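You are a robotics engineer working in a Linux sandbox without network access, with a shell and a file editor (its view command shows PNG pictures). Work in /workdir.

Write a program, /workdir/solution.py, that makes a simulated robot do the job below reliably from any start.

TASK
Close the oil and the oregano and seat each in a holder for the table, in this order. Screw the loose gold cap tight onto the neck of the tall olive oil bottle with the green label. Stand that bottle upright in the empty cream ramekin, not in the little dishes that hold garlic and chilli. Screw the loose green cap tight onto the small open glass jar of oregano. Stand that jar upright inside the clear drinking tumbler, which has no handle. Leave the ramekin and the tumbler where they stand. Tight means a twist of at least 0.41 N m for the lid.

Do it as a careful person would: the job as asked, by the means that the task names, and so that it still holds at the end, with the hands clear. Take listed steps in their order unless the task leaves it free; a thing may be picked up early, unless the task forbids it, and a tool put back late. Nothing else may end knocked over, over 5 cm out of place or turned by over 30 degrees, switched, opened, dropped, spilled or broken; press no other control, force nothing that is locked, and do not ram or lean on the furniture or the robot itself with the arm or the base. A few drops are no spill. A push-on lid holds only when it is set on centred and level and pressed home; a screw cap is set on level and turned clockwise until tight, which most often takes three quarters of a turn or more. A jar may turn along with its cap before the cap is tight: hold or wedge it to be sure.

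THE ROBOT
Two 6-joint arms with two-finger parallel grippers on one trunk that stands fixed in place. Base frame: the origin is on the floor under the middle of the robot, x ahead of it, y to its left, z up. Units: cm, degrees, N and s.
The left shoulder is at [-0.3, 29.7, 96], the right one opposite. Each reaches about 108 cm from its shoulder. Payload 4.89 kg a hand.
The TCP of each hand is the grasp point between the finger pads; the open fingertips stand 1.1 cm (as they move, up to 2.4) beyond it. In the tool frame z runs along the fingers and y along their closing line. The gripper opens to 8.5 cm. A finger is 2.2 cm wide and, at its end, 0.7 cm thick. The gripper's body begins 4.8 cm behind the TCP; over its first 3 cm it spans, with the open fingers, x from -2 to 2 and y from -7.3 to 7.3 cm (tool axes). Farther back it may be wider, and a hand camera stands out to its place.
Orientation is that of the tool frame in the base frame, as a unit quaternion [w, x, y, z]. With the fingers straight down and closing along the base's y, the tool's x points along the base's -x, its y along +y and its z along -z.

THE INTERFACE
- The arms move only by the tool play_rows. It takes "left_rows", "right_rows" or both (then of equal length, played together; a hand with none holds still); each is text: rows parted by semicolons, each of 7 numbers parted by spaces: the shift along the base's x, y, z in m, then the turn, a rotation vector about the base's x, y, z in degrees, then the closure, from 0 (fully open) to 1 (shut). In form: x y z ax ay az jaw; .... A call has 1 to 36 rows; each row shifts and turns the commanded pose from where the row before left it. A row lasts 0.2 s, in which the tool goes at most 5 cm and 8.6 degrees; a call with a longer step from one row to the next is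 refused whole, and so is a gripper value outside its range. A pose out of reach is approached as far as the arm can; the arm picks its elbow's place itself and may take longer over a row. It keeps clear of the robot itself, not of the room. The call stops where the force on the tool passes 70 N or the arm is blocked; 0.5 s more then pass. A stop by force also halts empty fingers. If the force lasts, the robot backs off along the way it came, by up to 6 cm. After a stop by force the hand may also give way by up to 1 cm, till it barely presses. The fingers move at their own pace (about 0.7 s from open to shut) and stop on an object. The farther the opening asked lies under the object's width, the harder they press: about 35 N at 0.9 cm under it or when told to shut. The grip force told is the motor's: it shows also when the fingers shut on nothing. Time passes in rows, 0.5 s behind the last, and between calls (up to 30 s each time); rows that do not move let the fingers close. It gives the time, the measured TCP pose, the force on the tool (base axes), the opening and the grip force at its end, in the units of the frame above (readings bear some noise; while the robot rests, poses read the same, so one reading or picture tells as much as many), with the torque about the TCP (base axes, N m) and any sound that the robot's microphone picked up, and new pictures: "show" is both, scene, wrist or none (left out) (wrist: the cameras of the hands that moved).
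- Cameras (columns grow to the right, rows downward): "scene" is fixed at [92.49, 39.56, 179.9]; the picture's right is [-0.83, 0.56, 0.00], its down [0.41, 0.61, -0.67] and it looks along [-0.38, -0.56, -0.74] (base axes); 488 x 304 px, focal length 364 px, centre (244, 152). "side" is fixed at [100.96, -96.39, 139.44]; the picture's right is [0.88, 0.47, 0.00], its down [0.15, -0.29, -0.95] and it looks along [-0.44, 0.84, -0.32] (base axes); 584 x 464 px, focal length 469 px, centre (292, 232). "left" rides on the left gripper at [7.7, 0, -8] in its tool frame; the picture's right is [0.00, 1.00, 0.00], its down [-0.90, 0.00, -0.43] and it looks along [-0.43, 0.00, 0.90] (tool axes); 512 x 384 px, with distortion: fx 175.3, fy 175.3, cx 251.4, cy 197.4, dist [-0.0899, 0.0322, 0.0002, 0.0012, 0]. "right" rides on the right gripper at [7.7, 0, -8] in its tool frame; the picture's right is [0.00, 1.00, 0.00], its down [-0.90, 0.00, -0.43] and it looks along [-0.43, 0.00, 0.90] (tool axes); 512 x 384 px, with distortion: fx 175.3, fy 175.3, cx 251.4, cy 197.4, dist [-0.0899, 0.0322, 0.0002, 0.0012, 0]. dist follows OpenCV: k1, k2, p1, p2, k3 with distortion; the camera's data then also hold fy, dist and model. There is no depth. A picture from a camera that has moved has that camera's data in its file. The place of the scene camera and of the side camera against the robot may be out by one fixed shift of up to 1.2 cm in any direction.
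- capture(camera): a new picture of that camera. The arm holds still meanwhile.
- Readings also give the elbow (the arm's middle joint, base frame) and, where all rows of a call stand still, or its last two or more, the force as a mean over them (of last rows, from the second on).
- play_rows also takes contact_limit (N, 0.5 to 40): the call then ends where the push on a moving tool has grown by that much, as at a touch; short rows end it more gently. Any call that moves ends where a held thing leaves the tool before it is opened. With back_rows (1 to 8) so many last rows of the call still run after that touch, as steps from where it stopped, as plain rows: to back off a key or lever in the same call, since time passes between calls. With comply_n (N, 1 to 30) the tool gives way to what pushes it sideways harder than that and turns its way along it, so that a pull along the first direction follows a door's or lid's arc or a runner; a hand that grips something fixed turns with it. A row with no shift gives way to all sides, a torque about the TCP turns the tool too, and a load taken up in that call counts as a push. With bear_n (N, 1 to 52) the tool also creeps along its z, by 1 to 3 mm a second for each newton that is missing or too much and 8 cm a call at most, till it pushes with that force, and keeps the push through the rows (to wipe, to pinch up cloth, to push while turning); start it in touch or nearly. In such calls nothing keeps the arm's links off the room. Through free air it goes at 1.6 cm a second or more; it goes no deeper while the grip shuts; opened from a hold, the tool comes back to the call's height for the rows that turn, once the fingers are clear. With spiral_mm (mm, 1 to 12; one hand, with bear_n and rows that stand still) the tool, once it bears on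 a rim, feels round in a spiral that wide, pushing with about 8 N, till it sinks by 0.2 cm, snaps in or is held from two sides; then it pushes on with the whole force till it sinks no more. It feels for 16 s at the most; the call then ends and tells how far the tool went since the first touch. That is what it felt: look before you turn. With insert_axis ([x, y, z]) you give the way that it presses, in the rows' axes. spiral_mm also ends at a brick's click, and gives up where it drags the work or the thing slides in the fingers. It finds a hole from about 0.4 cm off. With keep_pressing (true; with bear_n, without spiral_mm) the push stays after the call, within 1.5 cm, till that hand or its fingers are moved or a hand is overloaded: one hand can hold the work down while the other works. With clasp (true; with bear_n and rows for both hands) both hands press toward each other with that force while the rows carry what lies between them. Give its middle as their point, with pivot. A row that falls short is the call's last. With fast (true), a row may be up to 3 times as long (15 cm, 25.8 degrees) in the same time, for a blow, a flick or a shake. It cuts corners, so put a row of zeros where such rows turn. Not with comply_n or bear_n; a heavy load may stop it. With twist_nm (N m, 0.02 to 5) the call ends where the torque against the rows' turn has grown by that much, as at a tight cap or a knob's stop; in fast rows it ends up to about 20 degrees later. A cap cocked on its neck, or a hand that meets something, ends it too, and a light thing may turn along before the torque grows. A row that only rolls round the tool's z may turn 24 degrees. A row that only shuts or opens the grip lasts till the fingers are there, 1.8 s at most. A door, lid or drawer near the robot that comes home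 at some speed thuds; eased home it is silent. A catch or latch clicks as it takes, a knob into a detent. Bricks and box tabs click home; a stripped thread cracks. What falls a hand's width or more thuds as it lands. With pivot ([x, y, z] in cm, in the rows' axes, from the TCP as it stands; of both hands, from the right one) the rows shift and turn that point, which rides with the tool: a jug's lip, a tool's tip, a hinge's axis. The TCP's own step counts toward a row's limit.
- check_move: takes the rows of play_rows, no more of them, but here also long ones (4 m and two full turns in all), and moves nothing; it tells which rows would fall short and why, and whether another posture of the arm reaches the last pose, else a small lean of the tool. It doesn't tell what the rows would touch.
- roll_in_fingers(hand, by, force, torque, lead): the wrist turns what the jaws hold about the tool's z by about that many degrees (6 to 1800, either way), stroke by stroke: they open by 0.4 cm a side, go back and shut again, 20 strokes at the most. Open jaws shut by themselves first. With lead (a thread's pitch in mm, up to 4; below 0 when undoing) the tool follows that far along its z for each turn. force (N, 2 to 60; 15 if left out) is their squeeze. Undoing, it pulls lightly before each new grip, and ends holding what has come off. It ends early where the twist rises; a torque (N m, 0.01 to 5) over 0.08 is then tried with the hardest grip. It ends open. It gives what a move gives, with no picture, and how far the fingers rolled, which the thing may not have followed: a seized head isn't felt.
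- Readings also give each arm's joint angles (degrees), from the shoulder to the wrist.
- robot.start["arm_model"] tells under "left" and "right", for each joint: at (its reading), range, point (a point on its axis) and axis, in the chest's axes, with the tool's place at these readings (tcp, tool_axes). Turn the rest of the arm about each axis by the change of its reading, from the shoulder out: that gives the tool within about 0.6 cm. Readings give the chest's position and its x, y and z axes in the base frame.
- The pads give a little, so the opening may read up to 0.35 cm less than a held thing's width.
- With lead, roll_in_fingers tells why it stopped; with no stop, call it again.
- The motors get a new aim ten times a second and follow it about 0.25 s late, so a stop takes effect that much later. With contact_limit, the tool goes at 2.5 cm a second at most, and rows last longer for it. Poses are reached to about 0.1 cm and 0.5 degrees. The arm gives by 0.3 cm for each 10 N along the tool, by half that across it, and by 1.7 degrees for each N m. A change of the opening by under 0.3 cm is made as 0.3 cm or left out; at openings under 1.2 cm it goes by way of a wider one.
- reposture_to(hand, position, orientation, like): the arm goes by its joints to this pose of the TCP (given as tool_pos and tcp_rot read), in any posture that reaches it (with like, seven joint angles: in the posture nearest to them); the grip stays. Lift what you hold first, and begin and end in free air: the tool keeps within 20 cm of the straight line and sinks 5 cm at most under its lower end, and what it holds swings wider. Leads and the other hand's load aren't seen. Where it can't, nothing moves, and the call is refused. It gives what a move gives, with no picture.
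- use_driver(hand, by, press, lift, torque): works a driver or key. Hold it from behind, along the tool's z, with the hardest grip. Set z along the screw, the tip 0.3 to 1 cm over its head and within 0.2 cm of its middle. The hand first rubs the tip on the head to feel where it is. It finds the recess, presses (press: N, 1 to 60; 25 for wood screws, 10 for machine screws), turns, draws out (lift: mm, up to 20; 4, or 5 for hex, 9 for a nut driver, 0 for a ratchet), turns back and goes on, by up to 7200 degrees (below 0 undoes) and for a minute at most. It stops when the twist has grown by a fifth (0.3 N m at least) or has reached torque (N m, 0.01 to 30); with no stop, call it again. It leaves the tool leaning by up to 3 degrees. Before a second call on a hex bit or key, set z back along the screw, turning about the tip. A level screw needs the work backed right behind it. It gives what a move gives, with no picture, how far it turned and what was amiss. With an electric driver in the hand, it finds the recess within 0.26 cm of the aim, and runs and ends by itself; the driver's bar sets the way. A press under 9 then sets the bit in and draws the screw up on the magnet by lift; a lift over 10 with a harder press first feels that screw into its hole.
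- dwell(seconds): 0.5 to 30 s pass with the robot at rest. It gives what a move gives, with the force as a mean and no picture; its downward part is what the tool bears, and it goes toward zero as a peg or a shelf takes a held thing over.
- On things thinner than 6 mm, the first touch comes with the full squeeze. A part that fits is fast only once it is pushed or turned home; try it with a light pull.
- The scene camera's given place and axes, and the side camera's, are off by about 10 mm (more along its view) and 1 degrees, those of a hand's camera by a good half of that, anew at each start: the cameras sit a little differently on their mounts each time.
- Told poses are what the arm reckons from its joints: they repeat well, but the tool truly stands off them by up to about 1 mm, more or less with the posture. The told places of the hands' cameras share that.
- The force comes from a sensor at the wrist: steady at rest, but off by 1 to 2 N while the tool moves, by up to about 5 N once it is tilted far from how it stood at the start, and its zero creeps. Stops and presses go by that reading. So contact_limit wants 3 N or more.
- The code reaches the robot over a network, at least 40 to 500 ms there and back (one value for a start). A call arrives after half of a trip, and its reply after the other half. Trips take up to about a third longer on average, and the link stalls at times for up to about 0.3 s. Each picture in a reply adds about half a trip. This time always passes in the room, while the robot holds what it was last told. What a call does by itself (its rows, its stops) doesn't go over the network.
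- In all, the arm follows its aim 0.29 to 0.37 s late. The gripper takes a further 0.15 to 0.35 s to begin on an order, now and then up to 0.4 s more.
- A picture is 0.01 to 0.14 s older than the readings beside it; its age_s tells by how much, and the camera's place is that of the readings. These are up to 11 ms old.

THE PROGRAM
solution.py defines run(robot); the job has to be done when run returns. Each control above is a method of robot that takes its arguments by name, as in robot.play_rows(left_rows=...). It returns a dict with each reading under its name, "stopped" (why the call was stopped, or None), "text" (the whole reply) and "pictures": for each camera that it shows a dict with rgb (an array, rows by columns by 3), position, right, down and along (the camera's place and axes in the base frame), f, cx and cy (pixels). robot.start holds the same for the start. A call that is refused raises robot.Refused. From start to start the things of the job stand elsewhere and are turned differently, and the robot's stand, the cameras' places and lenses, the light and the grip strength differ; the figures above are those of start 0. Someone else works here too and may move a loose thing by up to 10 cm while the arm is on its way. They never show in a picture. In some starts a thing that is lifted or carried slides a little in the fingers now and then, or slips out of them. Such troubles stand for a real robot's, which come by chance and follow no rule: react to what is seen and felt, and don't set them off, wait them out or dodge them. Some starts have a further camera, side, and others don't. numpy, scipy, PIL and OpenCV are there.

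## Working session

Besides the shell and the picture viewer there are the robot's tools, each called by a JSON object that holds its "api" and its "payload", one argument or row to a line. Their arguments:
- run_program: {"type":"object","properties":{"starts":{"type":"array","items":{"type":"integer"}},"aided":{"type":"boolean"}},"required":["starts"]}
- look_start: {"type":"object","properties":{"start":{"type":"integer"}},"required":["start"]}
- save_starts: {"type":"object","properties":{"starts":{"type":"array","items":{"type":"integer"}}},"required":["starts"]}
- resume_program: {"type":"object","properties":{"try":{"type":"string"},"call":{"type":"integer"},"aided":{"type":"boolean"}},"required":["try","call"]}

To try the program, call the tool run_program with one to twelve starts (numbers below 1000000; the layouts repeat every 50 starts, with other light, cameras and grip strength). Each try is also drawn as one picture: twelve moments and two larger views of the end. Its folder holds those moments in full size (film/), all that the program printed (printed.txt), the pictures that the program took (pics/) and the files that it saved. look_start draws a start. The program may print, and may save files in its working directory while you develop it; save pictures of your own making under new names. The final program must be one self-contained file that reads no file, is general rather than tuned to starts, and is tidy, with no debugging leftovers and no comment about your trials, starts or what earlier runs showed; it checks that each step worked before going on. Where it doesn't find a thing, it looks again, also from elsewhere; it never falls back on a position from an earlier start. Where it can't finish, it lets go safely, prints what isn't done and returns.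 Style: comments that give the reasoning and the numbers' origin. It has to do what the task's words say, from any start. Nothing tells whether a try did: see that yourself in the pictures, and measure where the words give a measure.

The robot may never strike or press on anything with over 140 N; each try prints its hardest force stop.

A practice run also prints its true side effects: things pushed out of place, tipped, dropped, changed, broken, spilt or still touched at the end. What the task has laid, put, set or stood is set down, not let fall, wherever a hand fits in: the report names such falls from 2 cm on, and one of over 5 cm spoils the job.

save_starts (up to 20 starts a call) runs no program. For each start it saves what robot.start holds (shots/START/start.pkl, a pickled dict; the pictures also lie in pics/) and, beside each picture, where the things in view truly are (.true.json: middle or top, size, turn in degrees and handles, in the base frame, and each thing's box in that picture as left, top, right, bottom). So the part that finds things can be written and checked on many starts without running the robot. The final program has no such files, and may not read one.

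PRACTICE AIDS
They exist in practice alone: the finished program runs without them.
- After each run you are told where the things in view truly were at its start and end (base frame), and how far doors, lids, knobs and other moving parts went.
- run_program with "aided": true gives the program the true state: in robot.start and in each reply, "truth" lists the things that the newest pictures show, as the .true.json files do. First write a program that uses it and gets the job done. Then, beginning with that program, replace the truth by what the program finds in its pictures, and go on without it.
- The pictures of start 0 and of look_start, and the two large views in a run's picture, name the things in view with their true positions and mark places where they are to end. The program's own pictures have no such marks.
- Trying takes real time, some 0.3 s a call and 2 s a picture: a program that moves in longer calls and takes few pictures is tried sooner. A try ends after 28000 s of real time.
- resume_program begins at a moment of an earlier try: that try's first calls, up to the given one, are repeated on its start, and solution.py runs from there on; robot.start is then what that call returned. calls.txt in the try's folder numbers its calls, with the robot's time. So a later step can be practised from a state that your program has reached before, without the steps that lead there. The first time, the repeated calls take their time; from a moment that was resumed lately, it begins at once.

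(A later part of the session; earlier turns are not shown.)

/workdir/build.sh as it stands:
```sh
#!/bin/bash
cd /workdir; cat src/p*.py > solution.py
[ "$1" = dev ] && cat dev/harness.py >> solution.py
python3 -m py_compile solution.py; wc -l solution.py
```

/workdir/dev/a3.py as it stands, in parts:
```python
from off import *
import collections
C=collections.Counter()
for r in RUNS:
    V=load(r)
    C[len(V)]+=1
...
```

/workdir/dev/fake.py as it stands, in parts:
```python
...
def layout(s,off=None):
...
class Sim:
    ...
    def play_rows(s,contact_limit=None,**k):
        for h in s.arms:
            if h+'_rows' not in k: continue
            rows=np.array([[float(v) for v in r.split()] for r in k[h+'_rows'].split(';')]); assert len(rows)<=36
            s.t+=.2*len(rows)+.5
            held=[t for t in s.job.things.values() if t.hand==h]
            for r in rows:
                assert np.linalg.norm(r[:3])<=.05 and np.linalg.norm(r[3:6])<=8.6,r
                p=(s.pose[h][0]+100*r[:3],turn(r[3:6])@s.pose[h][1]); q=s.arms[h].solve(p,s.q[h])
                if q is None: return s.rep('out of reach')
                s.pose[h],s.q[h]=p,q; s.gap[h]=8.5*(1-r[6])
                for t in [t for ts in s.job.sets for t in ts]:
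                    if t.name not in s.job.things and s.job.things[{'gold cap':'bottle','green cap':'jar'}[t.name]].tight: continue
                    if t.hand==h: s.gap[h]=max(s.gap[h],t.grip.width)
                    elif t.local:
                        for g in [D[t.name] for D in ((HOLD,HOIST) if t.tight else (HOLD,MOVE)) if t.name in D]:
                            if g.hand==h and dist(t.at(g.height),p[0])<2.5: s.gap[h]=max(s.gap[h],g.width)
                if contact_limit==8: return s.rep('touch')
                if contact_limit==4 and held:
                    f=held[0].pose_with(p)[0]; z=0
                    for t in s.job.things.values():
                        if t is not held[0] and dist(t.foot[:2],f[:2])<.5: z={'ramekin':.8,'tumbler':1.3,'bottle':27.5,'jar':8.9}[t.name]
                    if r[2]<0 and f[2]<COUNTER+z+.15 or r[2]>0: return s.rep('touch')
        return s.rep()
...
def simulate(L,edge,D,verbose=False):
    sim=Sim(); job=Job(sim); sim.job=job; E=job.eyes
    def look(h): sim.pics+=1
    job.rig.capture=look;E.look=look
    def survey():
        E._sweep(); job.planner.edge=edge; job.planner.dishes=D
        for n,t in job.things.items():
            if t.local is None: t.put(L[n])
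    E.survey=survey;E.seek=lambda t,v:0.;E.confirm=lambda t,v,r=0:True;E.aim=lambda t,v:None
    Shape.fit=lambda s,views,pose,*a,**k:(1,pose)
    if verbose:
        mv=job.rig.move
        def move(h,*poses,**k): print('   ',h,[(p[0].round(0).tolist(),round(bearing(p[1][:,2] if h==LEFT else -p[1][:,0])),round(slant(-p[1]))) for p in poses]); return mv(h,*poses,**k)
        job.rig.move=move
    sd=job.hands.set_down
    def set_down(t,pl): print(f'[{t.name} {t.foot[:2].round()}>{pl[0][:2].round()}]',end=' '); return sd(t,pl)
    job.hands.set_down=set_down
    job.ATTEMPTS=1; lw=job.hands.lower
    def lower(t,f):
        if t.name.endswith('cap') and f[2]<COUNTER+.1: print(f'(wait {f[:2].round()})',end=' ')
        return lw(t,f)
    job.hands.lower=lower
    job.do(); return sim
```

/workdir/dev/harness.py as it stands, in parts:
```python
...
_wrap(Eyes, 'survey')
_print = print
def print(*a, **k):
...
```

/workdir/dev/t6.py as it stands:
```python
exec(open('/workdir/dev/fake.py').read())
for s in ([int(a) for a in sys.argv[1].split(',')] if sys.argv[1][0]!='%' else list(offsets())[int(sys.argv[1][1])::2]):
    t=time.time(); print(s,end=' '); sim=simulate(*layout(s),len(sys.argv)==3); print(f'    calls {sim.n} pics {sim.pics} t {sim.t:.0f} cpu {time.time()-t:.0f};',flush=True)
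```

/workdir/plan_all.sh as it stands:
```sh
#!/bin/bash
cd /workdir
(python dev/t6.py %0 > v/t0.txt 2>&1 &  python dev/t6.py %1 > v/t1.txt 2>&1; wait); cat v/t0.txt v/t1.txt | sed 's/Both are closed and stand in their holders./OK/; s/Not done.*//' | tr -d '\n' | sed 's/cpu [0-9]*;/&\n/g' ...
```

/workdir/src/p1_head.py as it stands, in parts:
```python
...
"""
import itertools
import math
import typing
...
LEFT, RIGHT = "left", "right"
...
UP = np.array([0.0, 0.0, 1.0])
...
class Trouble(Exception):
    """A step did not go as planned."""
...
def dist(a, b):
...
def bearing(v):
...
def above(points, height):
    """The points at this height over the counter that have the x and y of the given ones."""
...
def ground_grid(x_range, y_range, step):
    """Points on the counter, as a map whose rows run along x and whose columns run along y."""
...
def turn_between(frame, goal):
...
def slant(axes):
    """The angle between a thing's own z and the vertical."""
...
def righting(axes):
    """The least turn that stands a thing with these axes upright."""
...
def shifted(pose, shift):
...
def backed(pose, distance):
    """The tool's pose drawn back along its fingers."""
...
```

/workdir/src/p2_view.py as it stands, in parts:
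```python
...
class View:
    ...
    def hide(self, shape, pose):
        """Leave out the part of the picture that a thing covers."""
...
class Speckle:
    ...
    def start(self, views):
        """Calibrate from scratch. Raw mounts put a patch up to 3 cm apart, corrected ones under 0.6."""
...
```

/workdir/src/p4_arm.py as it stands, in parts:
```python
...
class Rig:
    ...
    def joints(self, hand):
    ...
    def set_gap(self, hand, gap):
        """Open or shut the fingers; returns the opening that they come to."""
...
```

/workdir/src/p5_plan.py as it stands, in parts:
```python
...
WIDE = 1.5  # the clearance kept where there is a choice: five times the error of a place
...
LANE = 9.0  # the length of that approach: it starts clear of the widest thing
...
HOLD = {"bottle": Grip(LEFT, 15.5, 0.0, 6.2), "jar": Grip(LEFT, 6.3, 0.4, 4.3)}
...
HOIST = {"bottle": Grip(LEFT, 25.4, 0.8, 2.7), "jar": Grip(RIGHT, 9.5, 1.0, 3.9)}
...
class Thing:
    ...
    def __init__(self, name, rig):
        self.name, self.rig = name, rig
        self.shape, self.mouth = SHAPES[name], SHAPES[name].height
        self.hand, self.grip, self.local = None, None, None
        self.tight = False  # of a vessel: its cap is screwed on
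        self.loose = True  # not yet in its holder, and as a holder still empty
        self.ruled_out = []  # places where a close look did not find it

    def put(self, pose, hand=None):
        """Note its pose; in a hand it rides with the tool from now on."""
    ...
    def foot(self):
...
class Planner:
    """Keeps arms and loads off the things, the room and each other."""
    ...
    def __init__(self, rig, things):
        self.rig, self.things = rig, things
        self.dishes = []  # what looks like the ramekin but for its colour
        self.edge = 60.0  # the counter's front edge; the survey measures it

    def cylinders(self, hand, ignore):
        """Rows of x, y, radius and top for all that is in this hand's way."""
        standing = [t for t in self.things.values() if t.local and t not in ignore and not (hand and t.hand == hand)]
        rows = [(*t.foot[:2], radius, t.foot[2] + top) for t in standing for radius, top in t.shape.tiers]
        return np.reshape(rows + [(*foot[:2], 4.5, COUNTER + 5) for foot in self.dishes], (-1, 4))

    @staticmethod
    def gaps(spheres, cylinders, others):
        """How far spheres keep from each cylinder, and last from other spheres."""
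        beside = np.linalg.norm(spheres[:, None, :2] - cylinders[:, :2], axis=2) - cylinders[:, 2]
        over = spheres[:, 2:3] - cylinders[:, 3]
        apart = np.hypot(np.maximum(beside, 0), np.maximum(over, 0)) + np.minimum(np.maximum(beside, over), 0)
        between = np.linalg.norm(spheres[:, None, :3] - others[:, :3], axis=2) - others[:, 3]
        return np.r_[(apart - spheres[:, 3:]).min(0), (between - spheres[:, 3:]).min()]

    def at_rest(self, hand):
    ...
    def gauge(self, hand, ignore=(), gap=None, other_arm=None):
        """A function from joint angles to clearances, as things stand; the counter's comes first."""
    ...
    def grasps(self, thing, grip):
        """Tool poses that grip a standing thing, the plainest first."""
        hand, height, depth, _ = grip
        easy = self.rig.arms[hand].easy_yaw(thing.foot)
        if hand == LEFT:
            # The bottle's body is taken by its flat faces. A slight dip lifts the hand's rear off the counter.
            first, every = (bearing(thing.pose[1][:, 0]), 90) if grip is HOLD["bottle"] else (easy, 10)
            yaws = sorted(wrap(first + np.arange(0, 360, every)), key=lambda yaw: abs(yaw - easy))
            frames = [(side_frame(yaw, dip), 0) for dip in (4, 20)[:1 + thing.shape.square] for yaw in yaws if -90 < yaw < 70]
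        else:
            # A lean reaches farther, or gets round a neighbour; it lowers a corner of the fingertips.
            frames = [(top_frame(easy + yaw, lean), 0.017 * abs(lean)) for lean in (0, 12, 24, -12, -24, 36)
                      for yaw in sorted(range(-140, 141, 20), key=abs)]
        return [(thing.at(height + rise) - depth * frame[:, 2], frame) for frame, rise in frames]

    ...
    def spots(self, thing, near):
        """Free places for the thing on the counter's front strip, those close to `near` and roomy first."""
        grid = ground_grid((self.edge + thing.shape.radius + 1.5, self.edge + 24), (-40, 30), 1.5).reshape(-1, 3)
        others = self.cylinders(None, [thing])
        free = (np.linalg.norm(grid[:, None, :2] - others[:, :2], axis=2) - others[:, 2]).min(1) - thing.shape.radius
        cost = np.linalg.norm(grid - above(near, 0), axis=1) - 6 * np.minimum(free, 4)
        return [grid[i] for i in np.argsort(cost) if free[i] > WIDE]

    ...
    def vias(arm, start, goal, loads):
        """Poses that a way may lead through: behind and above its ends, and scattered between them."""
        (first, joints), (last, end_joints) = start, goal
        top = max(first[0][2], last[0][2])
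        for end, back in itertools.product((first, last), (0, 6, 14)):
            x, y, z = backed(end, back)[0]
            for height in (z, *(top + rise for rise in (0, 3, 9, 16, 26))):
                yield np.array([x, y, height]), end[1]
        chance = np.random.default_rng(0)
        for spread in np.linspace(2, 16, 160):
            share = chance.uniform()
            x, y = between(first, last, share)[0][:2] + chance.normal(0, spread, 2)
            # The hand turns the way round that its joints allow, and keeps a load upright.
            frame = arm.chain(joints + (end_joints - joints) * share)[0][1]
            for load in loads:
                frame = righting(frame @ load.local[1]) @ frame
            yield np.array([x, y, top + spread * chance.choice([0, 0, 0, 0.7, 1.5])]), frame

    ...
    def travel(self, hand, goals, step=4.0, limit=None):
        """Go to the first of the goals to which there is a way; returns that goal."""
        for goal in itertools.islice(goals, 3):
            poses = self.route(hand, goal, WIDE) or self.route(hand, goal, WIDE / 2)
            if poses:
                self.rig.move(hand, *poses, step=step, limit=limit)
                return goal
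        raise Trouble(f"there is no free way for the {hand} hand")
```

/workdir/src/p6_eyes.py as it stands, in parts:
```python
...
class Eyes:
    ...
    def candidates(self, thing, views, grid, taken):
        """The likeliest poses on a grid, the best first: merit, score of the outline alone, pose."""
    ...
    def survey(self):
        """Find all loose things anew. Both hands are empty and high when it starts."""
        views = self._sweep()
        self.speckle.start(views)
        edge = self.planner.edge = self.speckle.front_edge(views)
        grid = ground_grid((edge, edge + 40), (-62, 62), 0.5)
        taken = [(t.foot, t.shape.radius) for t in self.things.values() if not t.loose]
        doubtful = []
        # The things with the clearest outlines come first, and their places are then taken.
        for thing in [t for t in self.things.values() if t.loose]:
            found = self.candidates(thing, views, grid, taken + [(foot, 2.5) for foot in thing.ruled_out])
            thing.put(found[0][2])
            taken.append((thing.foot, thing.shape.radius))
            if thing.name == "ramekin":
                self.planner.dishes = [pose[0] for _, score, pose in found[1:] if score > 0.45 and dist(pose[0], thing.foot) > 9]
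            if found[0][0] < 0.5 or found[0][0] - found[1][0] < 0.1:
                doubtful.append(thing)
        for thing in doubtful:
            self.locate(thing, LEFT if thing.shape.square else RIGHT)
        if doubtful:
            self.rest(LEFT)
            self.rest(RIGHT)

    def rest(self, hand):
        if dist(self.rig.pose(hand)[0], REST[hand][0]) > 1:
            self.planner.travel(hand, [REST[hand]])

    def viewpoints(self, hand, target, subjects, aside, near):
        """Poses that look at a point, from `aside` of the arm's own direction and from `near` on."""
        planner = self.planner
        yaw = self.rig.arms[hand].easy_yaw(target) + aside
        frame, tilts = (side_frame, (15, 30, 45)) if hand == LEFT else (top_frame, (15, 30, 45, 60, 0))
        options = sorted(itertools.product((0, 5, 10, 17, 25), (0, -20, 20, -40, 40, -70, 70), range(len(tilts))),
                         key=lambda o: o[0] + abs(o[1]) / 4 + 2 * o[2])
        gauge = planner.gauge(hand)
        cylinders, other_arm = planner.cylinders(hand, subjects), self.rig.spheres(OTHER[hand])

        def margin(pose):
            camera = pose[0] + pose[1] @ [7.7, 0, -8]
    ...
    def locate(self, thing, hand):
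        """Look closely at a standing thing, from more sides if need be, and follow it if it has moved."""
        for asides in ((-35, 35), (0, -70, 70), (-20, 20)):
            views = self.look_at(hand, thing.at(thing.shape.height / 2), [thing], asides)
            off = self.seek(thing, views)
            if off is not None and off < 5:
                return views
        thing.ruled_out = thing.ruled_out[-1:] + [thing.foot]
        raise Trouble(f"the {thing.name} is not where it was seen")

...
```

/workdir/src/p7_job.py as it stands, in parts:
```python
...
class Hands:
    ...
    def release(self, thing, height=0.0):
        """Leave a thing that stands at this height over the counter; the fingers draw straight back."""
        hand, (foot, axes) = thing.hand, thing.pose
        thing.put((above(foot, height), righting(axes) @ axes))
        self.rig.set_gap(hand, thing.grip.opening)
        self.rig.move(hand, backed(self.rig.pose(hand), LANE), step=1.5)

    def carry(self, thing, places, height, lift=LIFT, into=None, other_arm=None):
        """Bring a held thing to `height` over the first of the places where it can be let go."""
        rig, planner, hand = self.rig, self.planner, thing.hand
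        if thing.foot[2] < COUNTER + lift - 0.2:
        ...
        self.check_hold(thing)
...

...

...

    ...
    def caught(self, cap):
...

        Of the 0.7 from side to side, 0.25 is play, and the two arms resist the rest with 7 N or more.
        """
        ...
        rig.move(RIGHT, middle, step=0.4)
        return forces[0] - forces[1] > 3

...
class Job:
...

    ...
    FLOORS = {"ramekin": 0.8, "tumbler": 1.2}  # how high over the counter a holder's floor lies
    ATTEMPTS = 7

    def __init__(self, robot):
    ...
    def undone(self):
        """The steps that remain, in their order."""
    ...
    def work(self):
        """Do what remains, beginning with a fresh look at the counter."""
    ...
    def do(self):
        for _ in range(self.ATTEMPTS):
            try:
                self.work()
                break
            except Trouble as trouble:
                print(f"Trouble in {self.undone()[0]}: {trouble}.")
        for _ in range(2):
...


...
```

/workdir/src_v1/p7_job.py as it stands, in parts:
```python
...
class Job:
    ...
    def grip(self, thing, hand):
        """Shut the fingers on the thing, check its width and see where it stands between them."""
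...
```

```bash
cd /workdir && python - <<'E'
def sub(f,a,b):
    s=open(f).read(); assert s.count(a)==1,(f,a,s.count(a)); open(f,'w').write(s.replace(a,b))
def cut(f,a,b,new=''):
    s=open(f).read(); i=s.index(a); j=s.index(b,i) if b else len(s); open(f,'w').write(s[:i]+new+s[j:])
# survey
cut('src/p6_eyes.py','        grid = ground_grid((edge, edge + 40)','    def rest(','''        taken = [(t.foot, t.shape.radius) for t in self.things.values() if not t.loose]
        doubtful = []
        # The things with the clearest outlines come first, and their places are then taken.
        for thing in [t for t in self.things.values() if t.loose]:
            grid = ground_grid((edge + thing.shape.radius, edge + 40), (-62, 62), 0.5)
            found = self.candidates(thing, views, grid, taken)
            thing.put(found[0][2])
            taken.append((thing.foot, thing.shape.radius))
            if thing.name == "bottle":
                for view in views:
                    view.hide(thing.shape, thing.pose)
            if thing.name == "ramekin":
                others = [pose[0] for _, score, pose in found[1:] if score > 0.45]
                self.planner.dishes = [foot for foot in others if dist(foot, thing.foot) > 9]
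            rivals = [pose for merit, _, pose in found[:3] if merit > found[0][0] - 0.1]
            if found[0][0] < 0.5 or len(rivals) > 1:
                doubtful.append((thing, rivals))
        for thing, rivals in doubtful:
            self.settle(thing, rivals)

    def settle(self, thing, rivals):
        """Find out by close looks at which of these poses the thing stands."""
        hand = LEFT if thing.shape.square else RIGHT
        for pose in rivals:
            thing.put(pose)
            with contextlib.suppress(Trouble):
                self.locate(thing, hand)
                self.rest(hand)
                return
        raise Trouble(f"the {thing.name} is not found")

''')
sub('src/p6_eyes.py','        thing.ruled_out = thing.ruled_out[-1:] + [thing.foot]\n','')
sub('src/p5_plan.py','        self.ruled_out = []  # places where a close look did not find it\n','')
sub('src/p1_head.py','import itertools\n','import collections\nimport contextlib\nimport itertools\n')
# neck grip level
sub('src/p5_plan.py','''            # The bottle's body is taken by its flat faces. A slight dip lifts the hand's rear off the counter.
''','''            # The bottle's body is taken by its flat faces. A dip lifts the hand's rear off the counter;
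            # but at the neck the fingers are level, or the bottle would hang aslant once its cap lay on them.
            dips = (0,) if grip is HOIST["bottle"] else (4, 20) if grip is HOLD["bottle"] else (4,)
''')
sub('src/p5_plan.py','for dip in (4, 20)[:1 + thing.shape.square] for yaw','for dip in dips for yaw')
sub('src/p5_plan.py','''        cost = np.linalg.norm(grid - above(near, 0), axis=1) - 6 * np.minimum(free, 4)
''','''        free = np.minimum(free, grid[:, 0] - self.edge - thing.shape.radius)
        cost = np.linalg.norm(grid - above(near, 0), axis=1) - 6 * np.minimum(free, 4)
''')
cut('src/p7_job.py','        hand, (foot, axes) = thing.hand, thing.pose','    def carry(','''        rig, hand, (foot, axes) = self.rig, thing.hand, thing.pose
        thing.put((above(foot, height), righting(axes) @ axes))
        tool = rig.pose(hand)
        # The bottle may hang by its cap, and would then go along with a finger. So the hand
        # first hands over the weight (0.2 press with 13 N), and opens on its way further down.
        if thing.grip is HOIST["bottle"]:
            rig.move(hand, shifted(tool, -0.2 * UP), step=0.2)
            tool = shifted(tool, -1.2 * UP)
        rig.set_gap(hand, thing.grip.opening)
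        rig.move(hand, tool, backed(tool, LANE), step=1.5)

''')
sub('src/p7_job.py','forces[0] - forces[1] > 3','forces[0] - forces[1] > 2.5')
sub('src/p7_job.py','resist the rest with 7 N or more','resist the rest with about 5 N')
sub('src/p7_job.py','    ATTEMPTS = 7\n','    ATTEMPTS = 6  # for each step\n')
sub('src/p7_job.py','''        for _ in range(self.ATTEMPTS):
            try:
                self.work()
                break
            except Trouble as trouble:
''','''        failures = collections.Counter()
        while self.undone() and failures[self.undone()[0]] < self.ATTEMPTS:
            try:
                self.work()
            except Trouble as trouble:
                failures[self.undone()[0]] += 1
''')
sub('dev/fake.py',"E.aim=lambda t,v:None","E.sees_round=lambda t,v:True;job.hands.caught=lambda c:True")
sub('dev/fake.py',"'tumbler':1.3","'tumbler':1.2")
sub('dev/harness.py',"_print = print","""_travel = Planner.travel
def _tr(self, hand, goals, *a, **k):
    goals, copy = itertools.tee(goals)
    try: return _travel(self, hand, goals, *a, **k)
    except Trouble as e:
        if 'no free way' in str(e):
            pickle.dump(dict(hand=hand, goals=list(itertools.islice(copy, 3)), edge=self.edge, dishes=self.dishes, start={k: v for k, v in self.rig.robot.start.items() if k != 'pictures'}, state={k: v for k, v in self.rig.state.items() if k != 'pictures'},
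                things={n: dict(hand=t.hand, local=t.local, tight=t.tight, tiers=t.shape.tiers) for n, t in self.things.items()}), open(f'noway{_N[0]}.pkl', 'wb'))
        raise
Planner.travel = _tr
_print = print""")
E
python dev/t6.py 4 v 2>&1 | cut -c1-250 | sed -n 1,60p | grep -A3 "bottle"
```

```text
[bottle [71.  2.]>[ 74. -25.]]     left [([71.0, 2.0, 108.0], -3, 70)]
    left [([72.0, 3.0, 108.0], -11, 70), ([66.0, -15.0, 124.0], -49, 70), ([63.0, -30.0, 116.0], -45, 70), ([74.0, -25.0, 108.0], -49, 70)]
    left [([74.0, -25.0, 107.0], -49, 70), ([69.0, -19.0, 110.0], -49, 70)]
    left [([52.0, 42.0, 132.0], 15, 65)]
--
[bottle [ 74. -25.]>[70. 14.]]     left [([74.0, -25.0, 108.0], -49, 70)]
    left [([63.0, -27.0, 118.0], -36, 70), ([75.0, 0.0, 117.0], -26, 70), ([70.0, 14.0, 108.0], -14, 70)]
    left [([70.0, 14.0, 107.0], -14, 70), ([62.0, 16.0, 110.0], -14, 70)]
    left [([56.0, 39.0, 106.0], -38, 60)]
```

```bash
cd /workdir && python - <<'E'
def sub(f,a,b):
    s=open(f).read(); assert s.count(a)==1,(f,a,s.count(a)); open(f,'w').write(s.replace(a,b))
sub('src/p5_plan.py','    @staticmethod\n    def vias(arm,','    def vias(self, arm,')
sub('src/p5_plan.py','        chance = np.random.default_rng(0)\n','        chance = self.chance\n')
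sub('src/p5_plan.py','(0, 3, 9, 16, 26)','(0, 3, 7, 11, 16, 26)')
sub('src/p5_plan.py',"        self.edge = 60.0  # the counter's front edge; the survey measures it\n","        self.edge = 60.0  # the counter's front edge; the survey measures it\n        self.chance = np.random.default_rng(0)\n")
E
timeout 570 ./plan_all.sh; ./build.sh dev
```

```text
0 [bottle [77.  6.]>[ 75. -22.]] (wait [ 63. -28.]) [bottle [ 75. -22.]>[68. 24.]] (wait [ 69. -21.]) OK    calls 121 pics 42 t 297 cpu 20;
2 [bottle [69. 10.]>[ 72. -36.]] (wait [ 88. -27.]) [bottle [ 72. -35.]>[78. 12.]] (wait [ 75. -15.]) OK    calls 121 pics 42 t 305 cpu 28;
4 [bottle [71.  2.]>[ 74. -25.]] (wait [ 66. -32.]) [bottle [ 74. -25.]>[70. 14.]] (wait [ 78. -21.]) OK    calls 120 pics 42 t 296 cpu 36;
6 [bottle [67. 13.]>[ 71. -28.]] (wait [ 81. -25.]) [bottle [ 71. -28.]>[79. 29.]] (wait [ 71. -10.]) OK    calls 121 pics 42 t 307 cpu 30;
8 [bottle [76. 12.]>[ 76. -31.]] (wait [ 66. -35.]) [bottle [ 76. -31.]>[82. 29.]] (wait [ 81. -16.]) OK    calls 120 pics 42 t 302 cpu 45;
10 [bottle [70.  8.]>[66. -2.]] (wait [76. -1.]) [bottle [66. -2.]>[78. 24.]] (wait [ 67. -10.]) OK    calls 122 pics 42 t 304 cpu 14;
12 [bottle [77.  2.]>[ 73. -16.]] Trouble in screwing the gold cap onto the bottle: there is no free way for the right hand.(wait [73. 10.])     calls 32 pics 18 t 88 cpu 47;
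17 [bottle [60. -3.]>[ 63. -20.]] (wait [ 73. -24.]) [bottle [ 63. -21.]>[65. 29.]] (wait [ 61. -22.]) OK    calls 120 pics 42 t 291 cpu 32;
22 [bottle [79. 30.]>[ 76. -28.]] (wait [ 66. -32.]) [bottle [ 76. -28.]>[80. 26.]] (wait [ 80. -17.]) OK    calls 120 pics 42 t 294 cpu 38;
26 [bottle [72.  3.]>[68. -7.]] (wait [78. -9.]) [bottle [68. -7.]>[71. 29.]] (wait [ 65. -15.]) OK    calls 123 pics 42 t 310 cpu 12;
32 [bottle [84.  7.]>[ 74. -32.]] (wait [ 66. -39.]) [bottle [ 74. -32.]>[68. 26.]] [jar [ 86. -30.]>[ 83. -25.]] (wait [ 69. -29.]) OK    calls 128 pics 45 t 313 cpu 38;
37 [bottle [83. 15.]>[ 70. -16.]] (wait [ 80. -20.]) [bottle [ 70. -16.]>[68. 22.]] (wait [70. -5.]) OK    calls 120 pics 42 t 290 cpu 22;
1 [bottle [73. -1.]>[ 74. -18.]] (wait [ 63. -29.]) [bottle [ 74. -17.]>[63. 12.]] (wait [ 67. -10.]) OK    calls 121 pics 42 t 299 cpu 15;
3 [bottle [76.  1.]>[ 74. -19.]] (wait [ 83. -23.]) [bottle [ 74. -19.]>[77. 29.]] [jar [82.  9.]>[77.  4.]] (wait [ 70. -10.]) OK    calls 131 pics 45 t 312 cpu 24;
5 [bottle [76. -7.]>[ 71. -13.]] (wait [ 63. -22.]) [bottle [ 71. -13.]>[69. 12.]] (wait [75. -8.]) OK    calls 121 pics 42 t 297 cpu 21;
7 [bottle [72. 23.]>[ 74. -19.]] (wait [ 83. -23.]) [bottle [ 74. -19.]>[70. 22.]] [jar [79. 12.]>[74.  8.]] (wait [ 70. -10.]) OK    calls 131 pics 45 t 315 cpu 26;
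9 [bottle [78.  4.]>[ 72. -14.]] (wait [ 61. -22.]) [bottle [ 72. -14.]>[77. 29.]] (wait [65. -5.]) OK    calls 118 pics 42 t 291 cpu 23;
11 [bottle [79. 31.]>[ 71. -14.]] (wait [ 68. -25.]) [bottle [ 71. -15.]>[76. 29.]] [jar [83. -2.]>[80. -2.]] (wait [ 69. -10.]) OK    calls 131 pics 45 t 314 cpu 36;
14 [bottle [64. 14.]>[ 68. -20.]] Trouble in screwing the gold cap onto the bottle: there is no free way for the right hand.(wait [68.  5.])     calls 32 pics 18 t 88 cpu 49;
21 [bottle [87. 16.]>[ 73. -16.]] Trouble in screwing the gold cap onto the bottle: there is no free way for the right hand.(wait [73. 10.])     calls 32 pics 18 t 90 cpu 42;
24 [bottle [76. -6.]>[ 75. -25.]] (wait [ 85. -27.]) [bottle [ 75. -25.]>[88. 24.]] [jar [ 95. -25.]>[ 84. -25.]] (wait [ 74. -33.]) OK    calls 131 pics 45 t 316 cpu 37;
30 [bottle [76.  6.]>[ 74. -32.]] (wait [ 66. -38.]) [bottle [ 74. -33.]>[68.  6.]] [jar [ 93. -20.]>[ 83. -13.]] (wait [ 81. -22.]) OK    calls 133 pics 45 t 333 cpu 33;
35 [bottle [60. 16.]>[ 72. -16.]] (wait [ 61. -24.]) [bottle [ 72. -16.]>[66. 18.]] (wait [ 65. -10.]) OK    calls 120 pics 42 t 288 cpu 18;
39 [bottle [80. 14.]>[ 75. -20.]] (wait [ 82. -37.]) [bottle [ 75. -20.]>[81. 26.]] (wait [ 85. -13.]) OK    calls 122 pics 42 t 311 cpu 38;
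1577 solution.py
```

```bash
cd /workdir && cat > dev/t12.py <<'E'
exec(open('/workdir/dev/fake.py').read())
_r=Planner.route
def route(self,hand,goal,wide):
    t=time.time(); r=_r(self,hand,goal,wide)
    if r is None: print('\nfail',hand,self.rig.pose(hand)[0],round(bearing(-self.rig.pose(hand)[1][:,0])),'->',goal[0],round(bearing(-goal[1][:,0])),round(slant(-goal[1])),wide,f'{time.time()-t:.0f}s',self.gauge(hand)(self.rig.joints(hand)).min().round(1), {n:t.foot[:2].round().tolist() for n,t in self.things.items()})
    return r
Planner.route=route
for s in map(int,sys.argv[1].split(',')): print(s,layout(s)[1]); simulate(*layout(s))
E
python dev/t12.py 12 & python dev/t12.py 14 > v/x.txt; wait; cat v/x.txt
```

```text
12 65.0
[bottle [77.  2.]>[ 73. -16.]] 
fail right [72.7   9.9  95.07] 18 -> [ 72.44 -26.73  95.07] 48 12 1.5 3s 1.1 {'bottle': [73.0, -16.0], 'tumbler': [87.0, -26.0], 'ramekin': [75.0, 45.0], 'green cap': [75.0, -5.0], 'gold cap': [73.0, 10.0], 'jar': [87.0, 0.0]}

fail right [72.7   9.9  95.07] 18 -> [ 72.44 -26.73  95.07] 48 12 0.75 3s 1.1 {'bottle': [73.0, -16.0], 'tumbler': [87.0, -26.0], 'ramekin': [75.0, 45.0], 'green cap': [75.0, -5.0], 'gold cap': [73.0, 10.0], 'jar': [87.0, 0.0]}

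fail right [72.7   9.9  95.07] 18 -> [ 72.51 -26.78  95.07] 63 12 1.5 3s 1.1 {'bottle': [73.0, -16.0], 'tumbler': [87.0, -26.0], 'ramekin': [75.0, 45.0], 'green cap': [75.0, -5.0], 'gold cap': [73.0, 10.0], 'jar': [87.0, 0.0]}

fail right [72.7   9.9  95.07] 18 -> [ 72.51 -26.78  95.07] 63 12 0.75 3s 1.1 {'bottle': [73.0, -16.0], 'tumbler': [87.0, -26.0], 'ramekin': [75.0, 45.0], 'green cap': [75.0, -5.0], 'gold cap': [73.0, 10.0], 'jar': [87.0, 0.0]}

fail right [72.7   9.9  95.07] 18 -> [ 72.58 -26.8   95.07] 78 12 1.5 3s 1.1 {'bottle': [73.0, -16.0], 'tumbler': [87.0, -26.0], 'ramekin': [75.0, 45.0], 'green cap': [75.0, -5.0], 'gold cap': [73.0, 10.0], 'jar': [87.0, 0.0]}

fail right [72.7   9.9  95.07] 18 -> [ 72.58 -26.8   95.07] 78 12 0.75 3s 1.1 {'bottle': [73.0, -16.0], 'tumbler': [87.0, -26.0], 'ramekin': [75.0, 45.0], 'green cap': [75.0, -5.0], 'gold cap': [73.0, 10.0], 'jar': [87.0, 0.0]}
Trouble in screwing the gold cap onto the bottle: there is no free way for the right hand.
(wait [73. 10.]) Not done: screwing the gold cap onto the bottle; standing the bottle in the ramekin; screwing the green cap onto the jar; standing the jar in the tumbler
14 60.0
[bottle [64. 14.]>[ 68. -20.]] 
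fail right [67.7   4.91 95.07] 17 -> [ 67.39 -31.17  95.07] 32 12 1.5 3s 1.1 {'bottle': [68.0, -20.0], 'tumbler': [80.0, -28.0], 'ramekin': [67.0, 34.0], 'green cap': [70.0, -10.0], 'gold cap': [68.0, 5.0], 'jar': [85.0, -18.0]}

fail right [67.7   4.91 95.07] 17 -> [ 67.39 -31.17  95.07] 32 12 0.75 3s 1.1 {'bottle': [68.0, -20.0], 'tumbler': [80.0, -28.0], 'ramekin': [67.0, 34.0], 'green cap': [70.0, -10.0], 'gold cap': [68.0, 5.0], 'jar': [85.0, -18.0]}

fail right [67.7   4.91 95.07] 17 -> [ 67.44 -31.23  95.07] 47 12 1.5 3s 1.1 {'bottle': [68.0, -20.0], 'tumbler': [80.0, -28.0], 'ramekin': [67.0, 34.0], 'green cap': [70.0, -10.0], 'gold cap': [68.0, 5.0], 'jar': [85.0, -18.0]}

fail right [67.7   4.91 95.07] 17 -> [ 67.44 -31.23  95.07] 47 12 0.75 3s 1.1 {'bottle': [68.0, -20.0], 'tumbler': [80.0, -28.0], 'ramekin': [67.0, 34.0], 'green cap': [70.0, -10.0], 'gold cap': [68.0, 5.0], 'jar': [85.0, -18.0]}

fail right [67.7   4.91 95.07] 17 -> [ 67.5  -31.28  95.07] 62 12 1.5 3s 1.1 {'bottle': [68.0, -20.0], 'tumbler': [80.0, -28.0], 'ramekin': [67.0, 34.0], 'green cap': [70.0, -10.0], 'gold cap': [68.0, 5.0], 'jar': [85.0, -18.0]}

fail right [67.7   4.91 95.07] 17 -> [ 67.5  -31.28  95.07] 62 12 0.75 3s 1.1 {'bottle': [68.0, -20.0], 'tumbler': [80.0, -28.0], 'ramekin': [67.0, 34.0], 'green cap': [70.0, -10.0], 'gold cap': [68.0, 5.0], 'jar': [85.0, -18.0]}
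Trouble in screwing the gold cap onto the bottle: there is no free way for the right hand.
(wait [68.  5.]) Not done: screwing the gold cap onto the bottle; standing the bottle in the ramekin; screwing the green cap onto the jar; standing the jar in the tumbler
```

```bash
cd /workdir && python - <<'E'
def sub(f,a,b):
    s=open(f).read(); assert s.count(a)==1,(f,a,s.count(a)); open(f,'w').write(s.replace(a,b))
def cut(f,a,b,new=''):
    s=open(f).read(); i=s.index(a); j=s.index(b,i) if b else len(s); open(f,'w').write(s[:i]+new+s[j:])
sub('src/p5_plan.py','''        free = np.minimum(free, grid[:, 0] - self.edge - thing.shape.radius)
''','''        if thing.name in HOLD:  # glass keeps as far from the edge as from the other things
            free = np.minimum(free, grid[:, 0] - self.edge - thing.shape.radius)
''')
sub('src/p5_plan.py','(0, 3, 7, 11, 16, 26)','(0, 3, 7, 11, 16, 24, 31)')
cut('src/p5_plan.py','        for goal in itertools.islice(goals, 3):',None,'''        failed = []
        for goal in goals:
            # A goal much like one that could not be reached is no better.
            if any(dist(goal[0], point) < 4 and np.linalg.norm(turn_between(frame, goal[1])) < 40 for point, frame in failed):
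                continue
            poses = self.route(hand, goal, WIDE) or self.route(hand, goal, WIDE / 2)
            if poses:
                self.rig.move(hand, *poses, step=step, limit=limit)
                return goal
            failed.append(goal)
            if len(failed) == 6:
                break
        raise Trouble(f"there is no free way for the {hand} hand")
''')
E
python dev/t12.py 12,21 & python dev/t12.py 14 > v/x.txt; wait; cat v/x.txt; ./build.sh dev
```

```text
12 65.0
[bottle [77.  2.]>[ 73. -16.]] 
fail right [72.7   9.9  95.07] 18 -> [ 72.44 -26.73  95.07] 48 12 1.5 3s 1.1 {'bottle': [73.0, -16.0], 'tumbler': [87.0, -26.0], 'ramekin': [75.0, 45.0], 'green cap': [75.0, -5.0], 'gold cap': [73.0, 10.0], 'jar': [87.0, 0.0]}

fail right [72.7   9.9  95.07] 18 -> [ 72.44 -26.73  95.07] 48 12 0.75 3s 1.1 {'bottle': [73.0, -16.0], 'tumbler': [87.0, -26.0], 'ramekin': [75.0, 45.0], 'green cap': [75.0, -5.0], 'gold cap': [73.0, 10.0], 'jar': [87.0, 0.0]}

fail right [72.7   9.9  95.07] 18 -> [ 72.67 -26.81  95.07] 93 12 1.5 3s 1.1 {'bottle': [73.0, -16.0], 'tumbler': [87.0, -26.0], 'ramekin': [75.0, 45.0], 'green cap': [75.0, -5.0], 'gold cap': [73.0, 10.0], 'jar': [87.0, 0.0]}

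fail right [72.7   9.9  95.07] 18 -> [ 72.67 -26.81  95.07] 93 12 0.75 3s 1.1 {'bottle': [73.0, -16.0], 'tumbler': [87.0, -26.0], 'ramekin': [75.0, 45.0], 'green cap': [75.0, -5.0], 'gold cap': [73.0, 10.0], 'jar': [87.0, 0.0]}
(wait [ 73. -27.]) [bottle [ 73. -16.]>[75. 29.]] [jar [87.  0.]>[84. -8.]] (wait [ 70. -14.]) Both are closed and stand in their holders.
21 65.0
[bottle [87. 16.]>[ 73. -16.]] 
fail right [72.7   9.9  95.07] 18 -> [ 72.44 -26.73  95.07] 48 12 1.5 3s 1.1 {'bottle': [73.0, -16.0], 'tumbler': [87.0, -25.0], 'ramekin': [80.0, 30.0], 'green cap': [75.0, -5.0], 'gold cap': [73.0, 10.0], 'jar': [81.0, -3.0]}

fail right [72.7   9.9  95.07] 18 -> [ 72.44 -26.73  95.07] 48 12 0.75 3s 1.1 {'bottle': [73.0, -16.0], 'tumbler': [87.0, -25.0], 'ramekin': [80.0, 30.0], 'green cap': [75.0, -5.0], 'gold cap': [73.0, 10.0], 'jar': [81.0, -3.0]}

fail right [72.7   9.9  95.07] 18 -> [ 72.67 -26.81  95.07] 93 12 1.5 3s 1.1 {'bottle': [73.0, -16.0], 'tumbler': [87.0, -25.0], 'ramekin': [80.0, 30.0], 'green cap': [75.0, -5.0], 'gold cap': [73.0, 10.0], 'jar': [81.0, -3.0]}

fail right [72.7   9.9  95.07] 18 -> [ 72.67 -26.81  95.07] 93 12 0.75 3s 1.1 {'bottle': [73.0, -16.0], 'tumbler': [87.0, -25.0], 'ramekin': [80.0, 30.0], 'green cap': [75.0, -5.0], 'gold cap': [73.0, 10.0], 'jar': [81.0, -3.0]}
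(wait [ 73. -27.]) [bottle [ 73. -16.]>[73. 20.]] (wait [ 74. -11.]) Both are closed and stand in their holders.
14 60.0
[bottle [64. 14.]>[ 68. -20.]] (wait [ 63. -29.]) [bottle [ 68. -20.]>[71. 23.]] (wait [ 66. -20.]) Both are closed and stand in their holders.
1585 solution.py
```

{"api": "run_program", "payload": {
  "starts": [5,7,8,9,10,11,12,14],
  "aided": true
}}

```text
start 5: the program ran to its end; ended at 914 s after 446 calls; force stops 0; side effects: spice jar tipped; picture: runs/015_start5/film.png
truly, at the start (base frame, cm): olive oil bottle middle [75.6, -7.4, 105.8], turned 51.0 degrees; ramekin middle [72.9, 24.4, 93.7], turned 55.0 degrees; spice jar middle [74.1, -23.7, 96.4], turned 53.0 degrees; tumbler middle [77.0, -33.4, 96.0], turned -13.0 degrees
truly, at the end (base frame, cm): olive oil bottle middle [72.8, 24.5, 106.6], turned 84.0 degrees; ramekin middle [72.8, 24.4, 93.7], turned 55.0 degrees; spice jar middle [77.7, -12.3, 93.6], turned 52.0 degrees; tumbler middle [77.0, -33.4, 96.0], turned -13.0 degrees; lid middle [72.8, 24.5, 120.4], turned -28.0 degrees; lid middle [65.8, -22.7, 92.3], turned 85.0 degrees
truly, parts that move: back left burner knob turns from 0 (shut) to 165 (open) degrees: 0 at the start, 0 to 0 on the way, 0 at the end; top drawer slides from 0 (shut) to 575 (open) mm: 0 at the start, 0 to 0 on the way, 0 at the end; second drawer slides from 0 (shut) to 575 (open) mm: 0 at the start, 0 to 0 on the way, 0 at the end
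Trouble in screwing the green cap onto the jar: the jar is not where it was seen.
Trouble in screwing the green cap onto the jar: the jar is not where it was seen.
Trouble in screwing the green cap onto the jar: the jar is not where it was seen.
Trouble in screwing the green cap onto the jar: the jar is not where it was seen.
Trouble in screwing the green cap onto the jar: the jar is not where it was seen.
Trouble in screwing the green cap onto the jar: the green cap has fallen off.
Trouble in letting go: the right hand was stopped: stopped in row 4 (right hand): the held thing left the tool; the commanded pose is now the measured one.
Not done: screwing the green cap onto the jar; standing the jar in the tumbler

start 7: the program ran to its end; ended at 1169 s after 545 calls; force stops 0; side effects: spice jar tipped; spice jar was dropped, not set down; picture: runs/015_start7/film.png
truly, at the start (base frame, cm): olive oil bottle middle [72.0, 22.8, 105.8], turned -77.0 degrees; ramekin middle [66.6, 33.5, 93.7], turned -23.0 degrees; spice jar middle [79.4, 12.2, 96.4], turned -165.0 degrees; tumbler middle [80.1, -43.9, 96.0], turned 82.0 degrees
truly, at the end (base frame, cm): olive oil bottle middle [66.6, 33.5, 106.6], turned -88.0 degrees; ramekin middle [66.6, 33.5, 93.7], turned -23.0 degrees; spice jar middle [77.2, -6.0, 93.6], turned -158.0 degrees; tumbler middle [80.1, -43.9, 96.0], turned 82.0 degrees; lid middle [66.6, 33.5, 120.3], turned -18.0 degrees
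truly, parts that move: back left burner knob turns from 0 (shut) to 165 (open) degrees: 0 at the start, 0 to 0 on the way, 0 at the end; top drawer slides from 0 (shut) to 575 (open) mm: 0 at the start, 0 to 0 on the way, 0 at the end; second drawer slides from 0 (shut) to 575 (open) mm: 0 at the start, 0 to 0 on the way, 0 at the end; front left burner knob turns from 0 (shut) to 165 (open) degrees: 0 at the start, 0 to 0 on the way, 0 at the end; oven knob turns from 0 (shut) to 265 (open) degrees: 0 at the start, 0 to 0 on the way, 0 at the end
Trouble in standing the bottle in the ramekin: the left hand was stopped: stopped in row 1 (left hand): the force on the tool changed by as much as was asked; the commanded pose now lies on the row's line, as far along as the tool got.
Trouble in standing the jar in the tumbler: the right hand was stopped: stopped in row 5 (right hand): the held thing left the tool; the commanded pose is now the measured one.
Trouble in standing the jar in the tumbler: the jar is not found.
Trouble in standing the jar in the tumbler: the jar is not found.
Trouble in standing the jar in the tumbler: the jar is not found.
Trouble in standing the jar in the tumbler: the jar is not found.
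Trouble in standing the jar in the tumbler: the jar is not found.
Not done: standing the jar in the tumbler

start 8: the program ran to its end; ended at 566 s after 207 calls; force stops 0; side effects: none; picture: runs/015_start8/film.png
truly, at the start (base frame, cm): olive oil bottle middle [75.8, 11.7, 105.8], turned 67.0 degrees; ramekin middle [82.6, 43.3, 93.7], turned -107.0 degrees; spice jar middle [83.0, -8.1, 96.4], turned -68.0 degrees; tumbler middle [69.7, -19.8, 96.0], turned 144.0 degrees
truly, at the end (base frame, cm): olive oil bottle middle [82.5, 43.3, 106.6], turned 100.0 degrees; ramekin middle [82.6, 43.3, 93.7], turned -107.0 degrees; spice jar middle [69.6, -19.6, 97.6], turned -69.0 degrees; tumbler middle [69.7, -19.8, 96.0], turned 144.0 degrees; lid middle [82.5, 43.3, 120.3], turned -170.0 degrees; lid middle [69.6, -19.6, 102.0], turned -15.0 degrees
truly, parts that move: back left burner knob turns from 0 (shut) to 165 (open) degrees: 0 at the start, 0 to 0 on the way, 0 at the end; top drawer slides from 0 (shut) to 575 (open) mm: 0 at the start, 0 to 0 on the way, 0 at the end; second drawer slides from 0 (shut) to 575 (open) mm: 0 at the start, 0 to 0 on the way, 0 at the end; kitchen scale tare button slides from 0 (shut) to 2 (open) mm: -0 at the start, -0 to -0 on the way, -0 at the end
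Both are closed and stand in their holders.

start 9: the program ran to its end; ended at 494 s after 190 calls; force stops 0; side effects: none; picture: runs/015_start9/film.png
truly, at the start (base frame, cm): olive oil bottle middle [78.1, 4.5, 105.8], turned 49.0 degrees; ramekin middle [76.9, 44.1, 93.7], turned 151.0 degrees; spice jar middle [57.6, 10.6, 96.4], turned 89.0 degrees; tumbler middle [78.7, -38.0, 96.0], turned 81.0 degrees
truly, at the end (base frame, cm): olive oil bottle middle [77.0, 44.1, 106.6], turned 102.0 degrees; ramekin middle [76.9, 44.1, 93.7], turned 151.0 degrees; spice jar middle [78.2, -37.7, 97.6], turned 73.0 degrees; tumbler middle [78.7, -38.0, 96.0], turned 81.0 degrees; lid middle [77.0, 44.1, 120.4], turned -138.0 degrees; lid middle [78.2, -37.7, 102.0], turned 89.0 degrees
truly, parts that move: back left burner knob turns from 0 (shut) to 165 (open) degrees: 0 at the start, 0 to 0 on the way, 0 at the end; top drawer slides from 0 (shut) to 575 (open) mm: 0 at the start, 0 to 0 on the way, 0 at the end; second drawer slides from 0 (shut) to 575 (open) mm: 0 at the start, 0 to 0 on the way, 0 at the end; kitchen scale tare button slides from 0 (shut) to 2 (open) mm: -0 at the start, -0 to -0 on the way, -0 at the end
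Both are closed and stand in their holders.

start 10: the program ran to its end; ended at 702 s after 306 calls; force stops 0; side effects: none; picture: runs/015_start10/film.png
truly, at the start (base frame, cm): olive oil bottle middle [70.3, 8.4, 105.8], turned -167.0 degrees; ramekin middle [76.6, 36.8, 93.7], turned -79.0 degrees; spice jar middle [65.0, -21.1, 96.4], turned -110.0 degrees; tumbler middle [63.1, -45.4, 96.0], turned 37.0 degrees
truly, at the end (base frame, cm): olive oil bottle middle [76.4, 36.8, 106.6], turned 173.0 degrees; ramekin middle [76.5, 36.8, 93.7], turned -79.0 degrees; spice jar middle [63.6, -46.4, 97.6], turned -131.0 degrees; tumbler middle [63.1, -45.4, 96.0], turned 37.0 degrees; lid middle [76.4, 36.8, 120.3], turned 151.0 degrees; lid middle [63.6, -46.4, 102.0], turned 65.0 degrees
truly, parts that move: kitchen scale tare button slides from 0 (shut) to 2 (open) mm: -0 at the start, -0 to -0 on the way, -0 at the end; back left burner knob turns from 0 (shut) to 165 (open) degrees: 0 at the start, 0 to 0 on the way, 0 at the end; top drawer slides from 0 (shut) to 575 (open) mm: 0 at the start, 0 to 0 on the way, 0 at the end; second drawer slides from 0 (shut) to 575 (open) mm: 0 at the start, 0 to 0 on the way, 0 at the end; front left burner knob turns from 0 (shut) to 165 (open) degrees: 0 at the start, 0 to 0 on the way, 0 at the end
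Trouble in screwing the gold cap onto the bottle: the fingers closed to 6.7 cm on the bottle.
Trouble in screwing the gold cap onto the bottle: the left hand was stopped: stopped in row 10 (left hand): the force on the tool changed by as much as was asked; the commanded pose now lies on the row's line, as far along as the tool got.
Trouble in standing the bottle in the ramekin: the left hand was stopped: stopped in row 1 (left hand): the force on the tool changed by as much as was asked; the commanded pose now lies on the row's line, as far along as the tool got.
Both are closed and stand in their holders.

start 11: the program ran to its end; ended at 568 s after 220 calls; force stops 0; side effects: none; picture: runs/015_start11/film.png
truly, at the start (base frame, cm): olive oil bottle middle [78.8, 31.2, 105.8], turned -22.0 degrees; ramekin middle [67.1, 37.9, 93.7], turned 86.0 degrees; spice jar middle [83.3, -1.8, 96.4], turned -49.0 degrees; tumbler middle [80.6, -23.4, 96.0], turned 156.0 degrees
truly, at the end (base frame, cm): olive oil bottle middle [67.0, 37.9, 106.6], turned 5.0 degrees; ramekin middle [67.1, 37.9, 93.7], turned 86.0 degrees; spice jar middle [80.4, -23.5, 97.6], turned -67.0 degrees; tumbler middle [80.6, -23.4, 96.0], turned 156.0 degrees; lid middle [67.0, 37.9, 120.4], turned -17.0 degrees; lid middle [80.4, -23.5, 102.0], turned -48.0 degrees
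truly, parts that move: back left burner knob turns from 0 (shut) to 165 (open) degrees: 0 at the start, 0 to 0 on the way, 0 at the end; top drawer slides from 0 (shut) to 575 (open) mm: 0 at the start, 0 to 0 on the way, 0 at the end; kitchen scale tare button slides from 0 (shut) to 2 (open) mm: -0 at the start, -0 to -0 on the way, -0 at the end; second drawer slides from 0 (shut) to 575 (open) mm: 0 at the start, 0 to 0 on the way, 0 at the end; front left burner knob turns from 0 (shut) to 165 (open) degrees: 0 at the start, 0 to 0 on the way, 0 at the end
Both are closed and stand in their holders.

start 12: the program ran to its end; ended at 780 s after 296 calls; force stops 0; side effects: none; picture: runs/015_start12/film.png
truly, at the start (base frame, cm): olive oil bottle middle [77.2, 2.4, 105.8], turned -115.0 degrees; ramekin middle [74.6, 44.9, 93.7], turned 132.0 degrees; spice jar middle [86.8, 0.0, 96.4], turned 47.0 degrees; tumbler middle [86.8, -26.4, 96.0], turned 75.0 degrees
truly, at the end (base frame, cm): olive oil bottle middle [74.6, 44.8, 106.6], turned -79.0 degrees; ramekin middle [74.6, 44.9, 93.7], turned 132.0 degrees; spice jar middle [86.8, -26.5, 97.6], turned 22.0 degrees; tumbler middle [86.8, -26.4, 96.0], turned 75.0 degrees; lid middle [74.6, 44.8, 120.3], turned -21.0 degrees
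truly, parts that move: back left burner knob turns from 0 (shut) to 165 (open) degrees: 0 at the start, 0 to 0 on the way, 0 at the end; top drawer slides from 0 (shut) to 575 (open) mm: 0 at the start, 0 to 0 on the way, 0 at the end; front left burner knob turns from 0 (shut) to 165 (open) degrees: 0 at the start, 0 to 0 on the way, 0 at the end; second drawer slides from 0 (shut) to 575 (open) mm: 0 at the start, 0 to 0 on the way, 0 at the end; kitchen scale tare button slides from 0 (shut) to 2 (open) mm: -0 at the start, -0 to -0 on the way, -0 at the end
Trouble in screwing the gold cap onto the bottle: the right hand was stopped: stopped in row 6 (right hand): the held thing left the tool; the commanded pose is now the measured one.
Trouble in screwing the gold cap onto the bottle: there is no free way for the right hand.
Both are closed and stand in their holders.

start 14: the program ran to its end; ended at 1040 s after 518 calls; force stops 0; side effects: spice jar tipped; spice jar was dropped, not set down; picture: runs/015_start14/film.png
truly, at the start (base frame, cm): olive oil bottle middle [63.8, 14.0, 105.8], turned 9.0 degrees; ramekin middle [66.7, 34.5, 93.7], turned -117.0 degrees; spice jar middle [84.9, -18.3, 96.4], turned 144.0 degrees; tumbler middle [79.6, -28.5, 96.0], turned 91.0 degrees
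truly, at the end (base frame, cm): olive oil bottle middle [66.6, 34.5, 106.6], turned 1.0 degrees; ramekin middle [66.7, 34.4, 93.7], turned -117.0 degrees; spice jar middle [73.7, -15.0, 93.6], turned -158.0 degrees; tumbler middle [79.6, -28.5, 96.0], turned 91.0 degrees; lid middle [66.6, 34.5, 120.3], turned 80.0 degrees
truly, parts that move: back left burner knob turns from 0 (shut) to 165 (open) degrees: 0 at the start, 0 to 0 on the way, 0 at the end; top drawer slides from 0 (shut) to 575 (open) mm: 0 at the start, 0 to 0 on the way, 0 at the end; second drawer slides from 0 (shut) to 575 (open) mm: 0 at the start, 0 to 0 on the way, 0 at the end; front left burner knob turns from 0 (shut) to 165 (open) degrees: 0 at the start, 0 to 0 on the way, 0 at the end; oven knob turns from 0 (shut) to 265 (open) degrees: 0 at the start, 0 to 0 on the way, 0 at the end
Trouble in screwing the gold cap onto the bottle: the fingers closed to 6.7 cm on the bottle.
Trouble in standing the jar in the tumbler: the right hand was stopped: stopped in row 12 (right hand): the held thing left the tool; the commanded pose is now the measured one.
Trouble in standing the jar in the tumbler: the jar is not found.
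Trouble in standing the jar in the tumbler: the jar is not found.
Trouble in standing the jar in the tumbler: the jar is not found.
Trouble in standing the jar in the tumbler: the jar is not found.
Trouble in standing the jar in the tumbler: the jar is not found.
Not done: standing the jar in the tumbler
```

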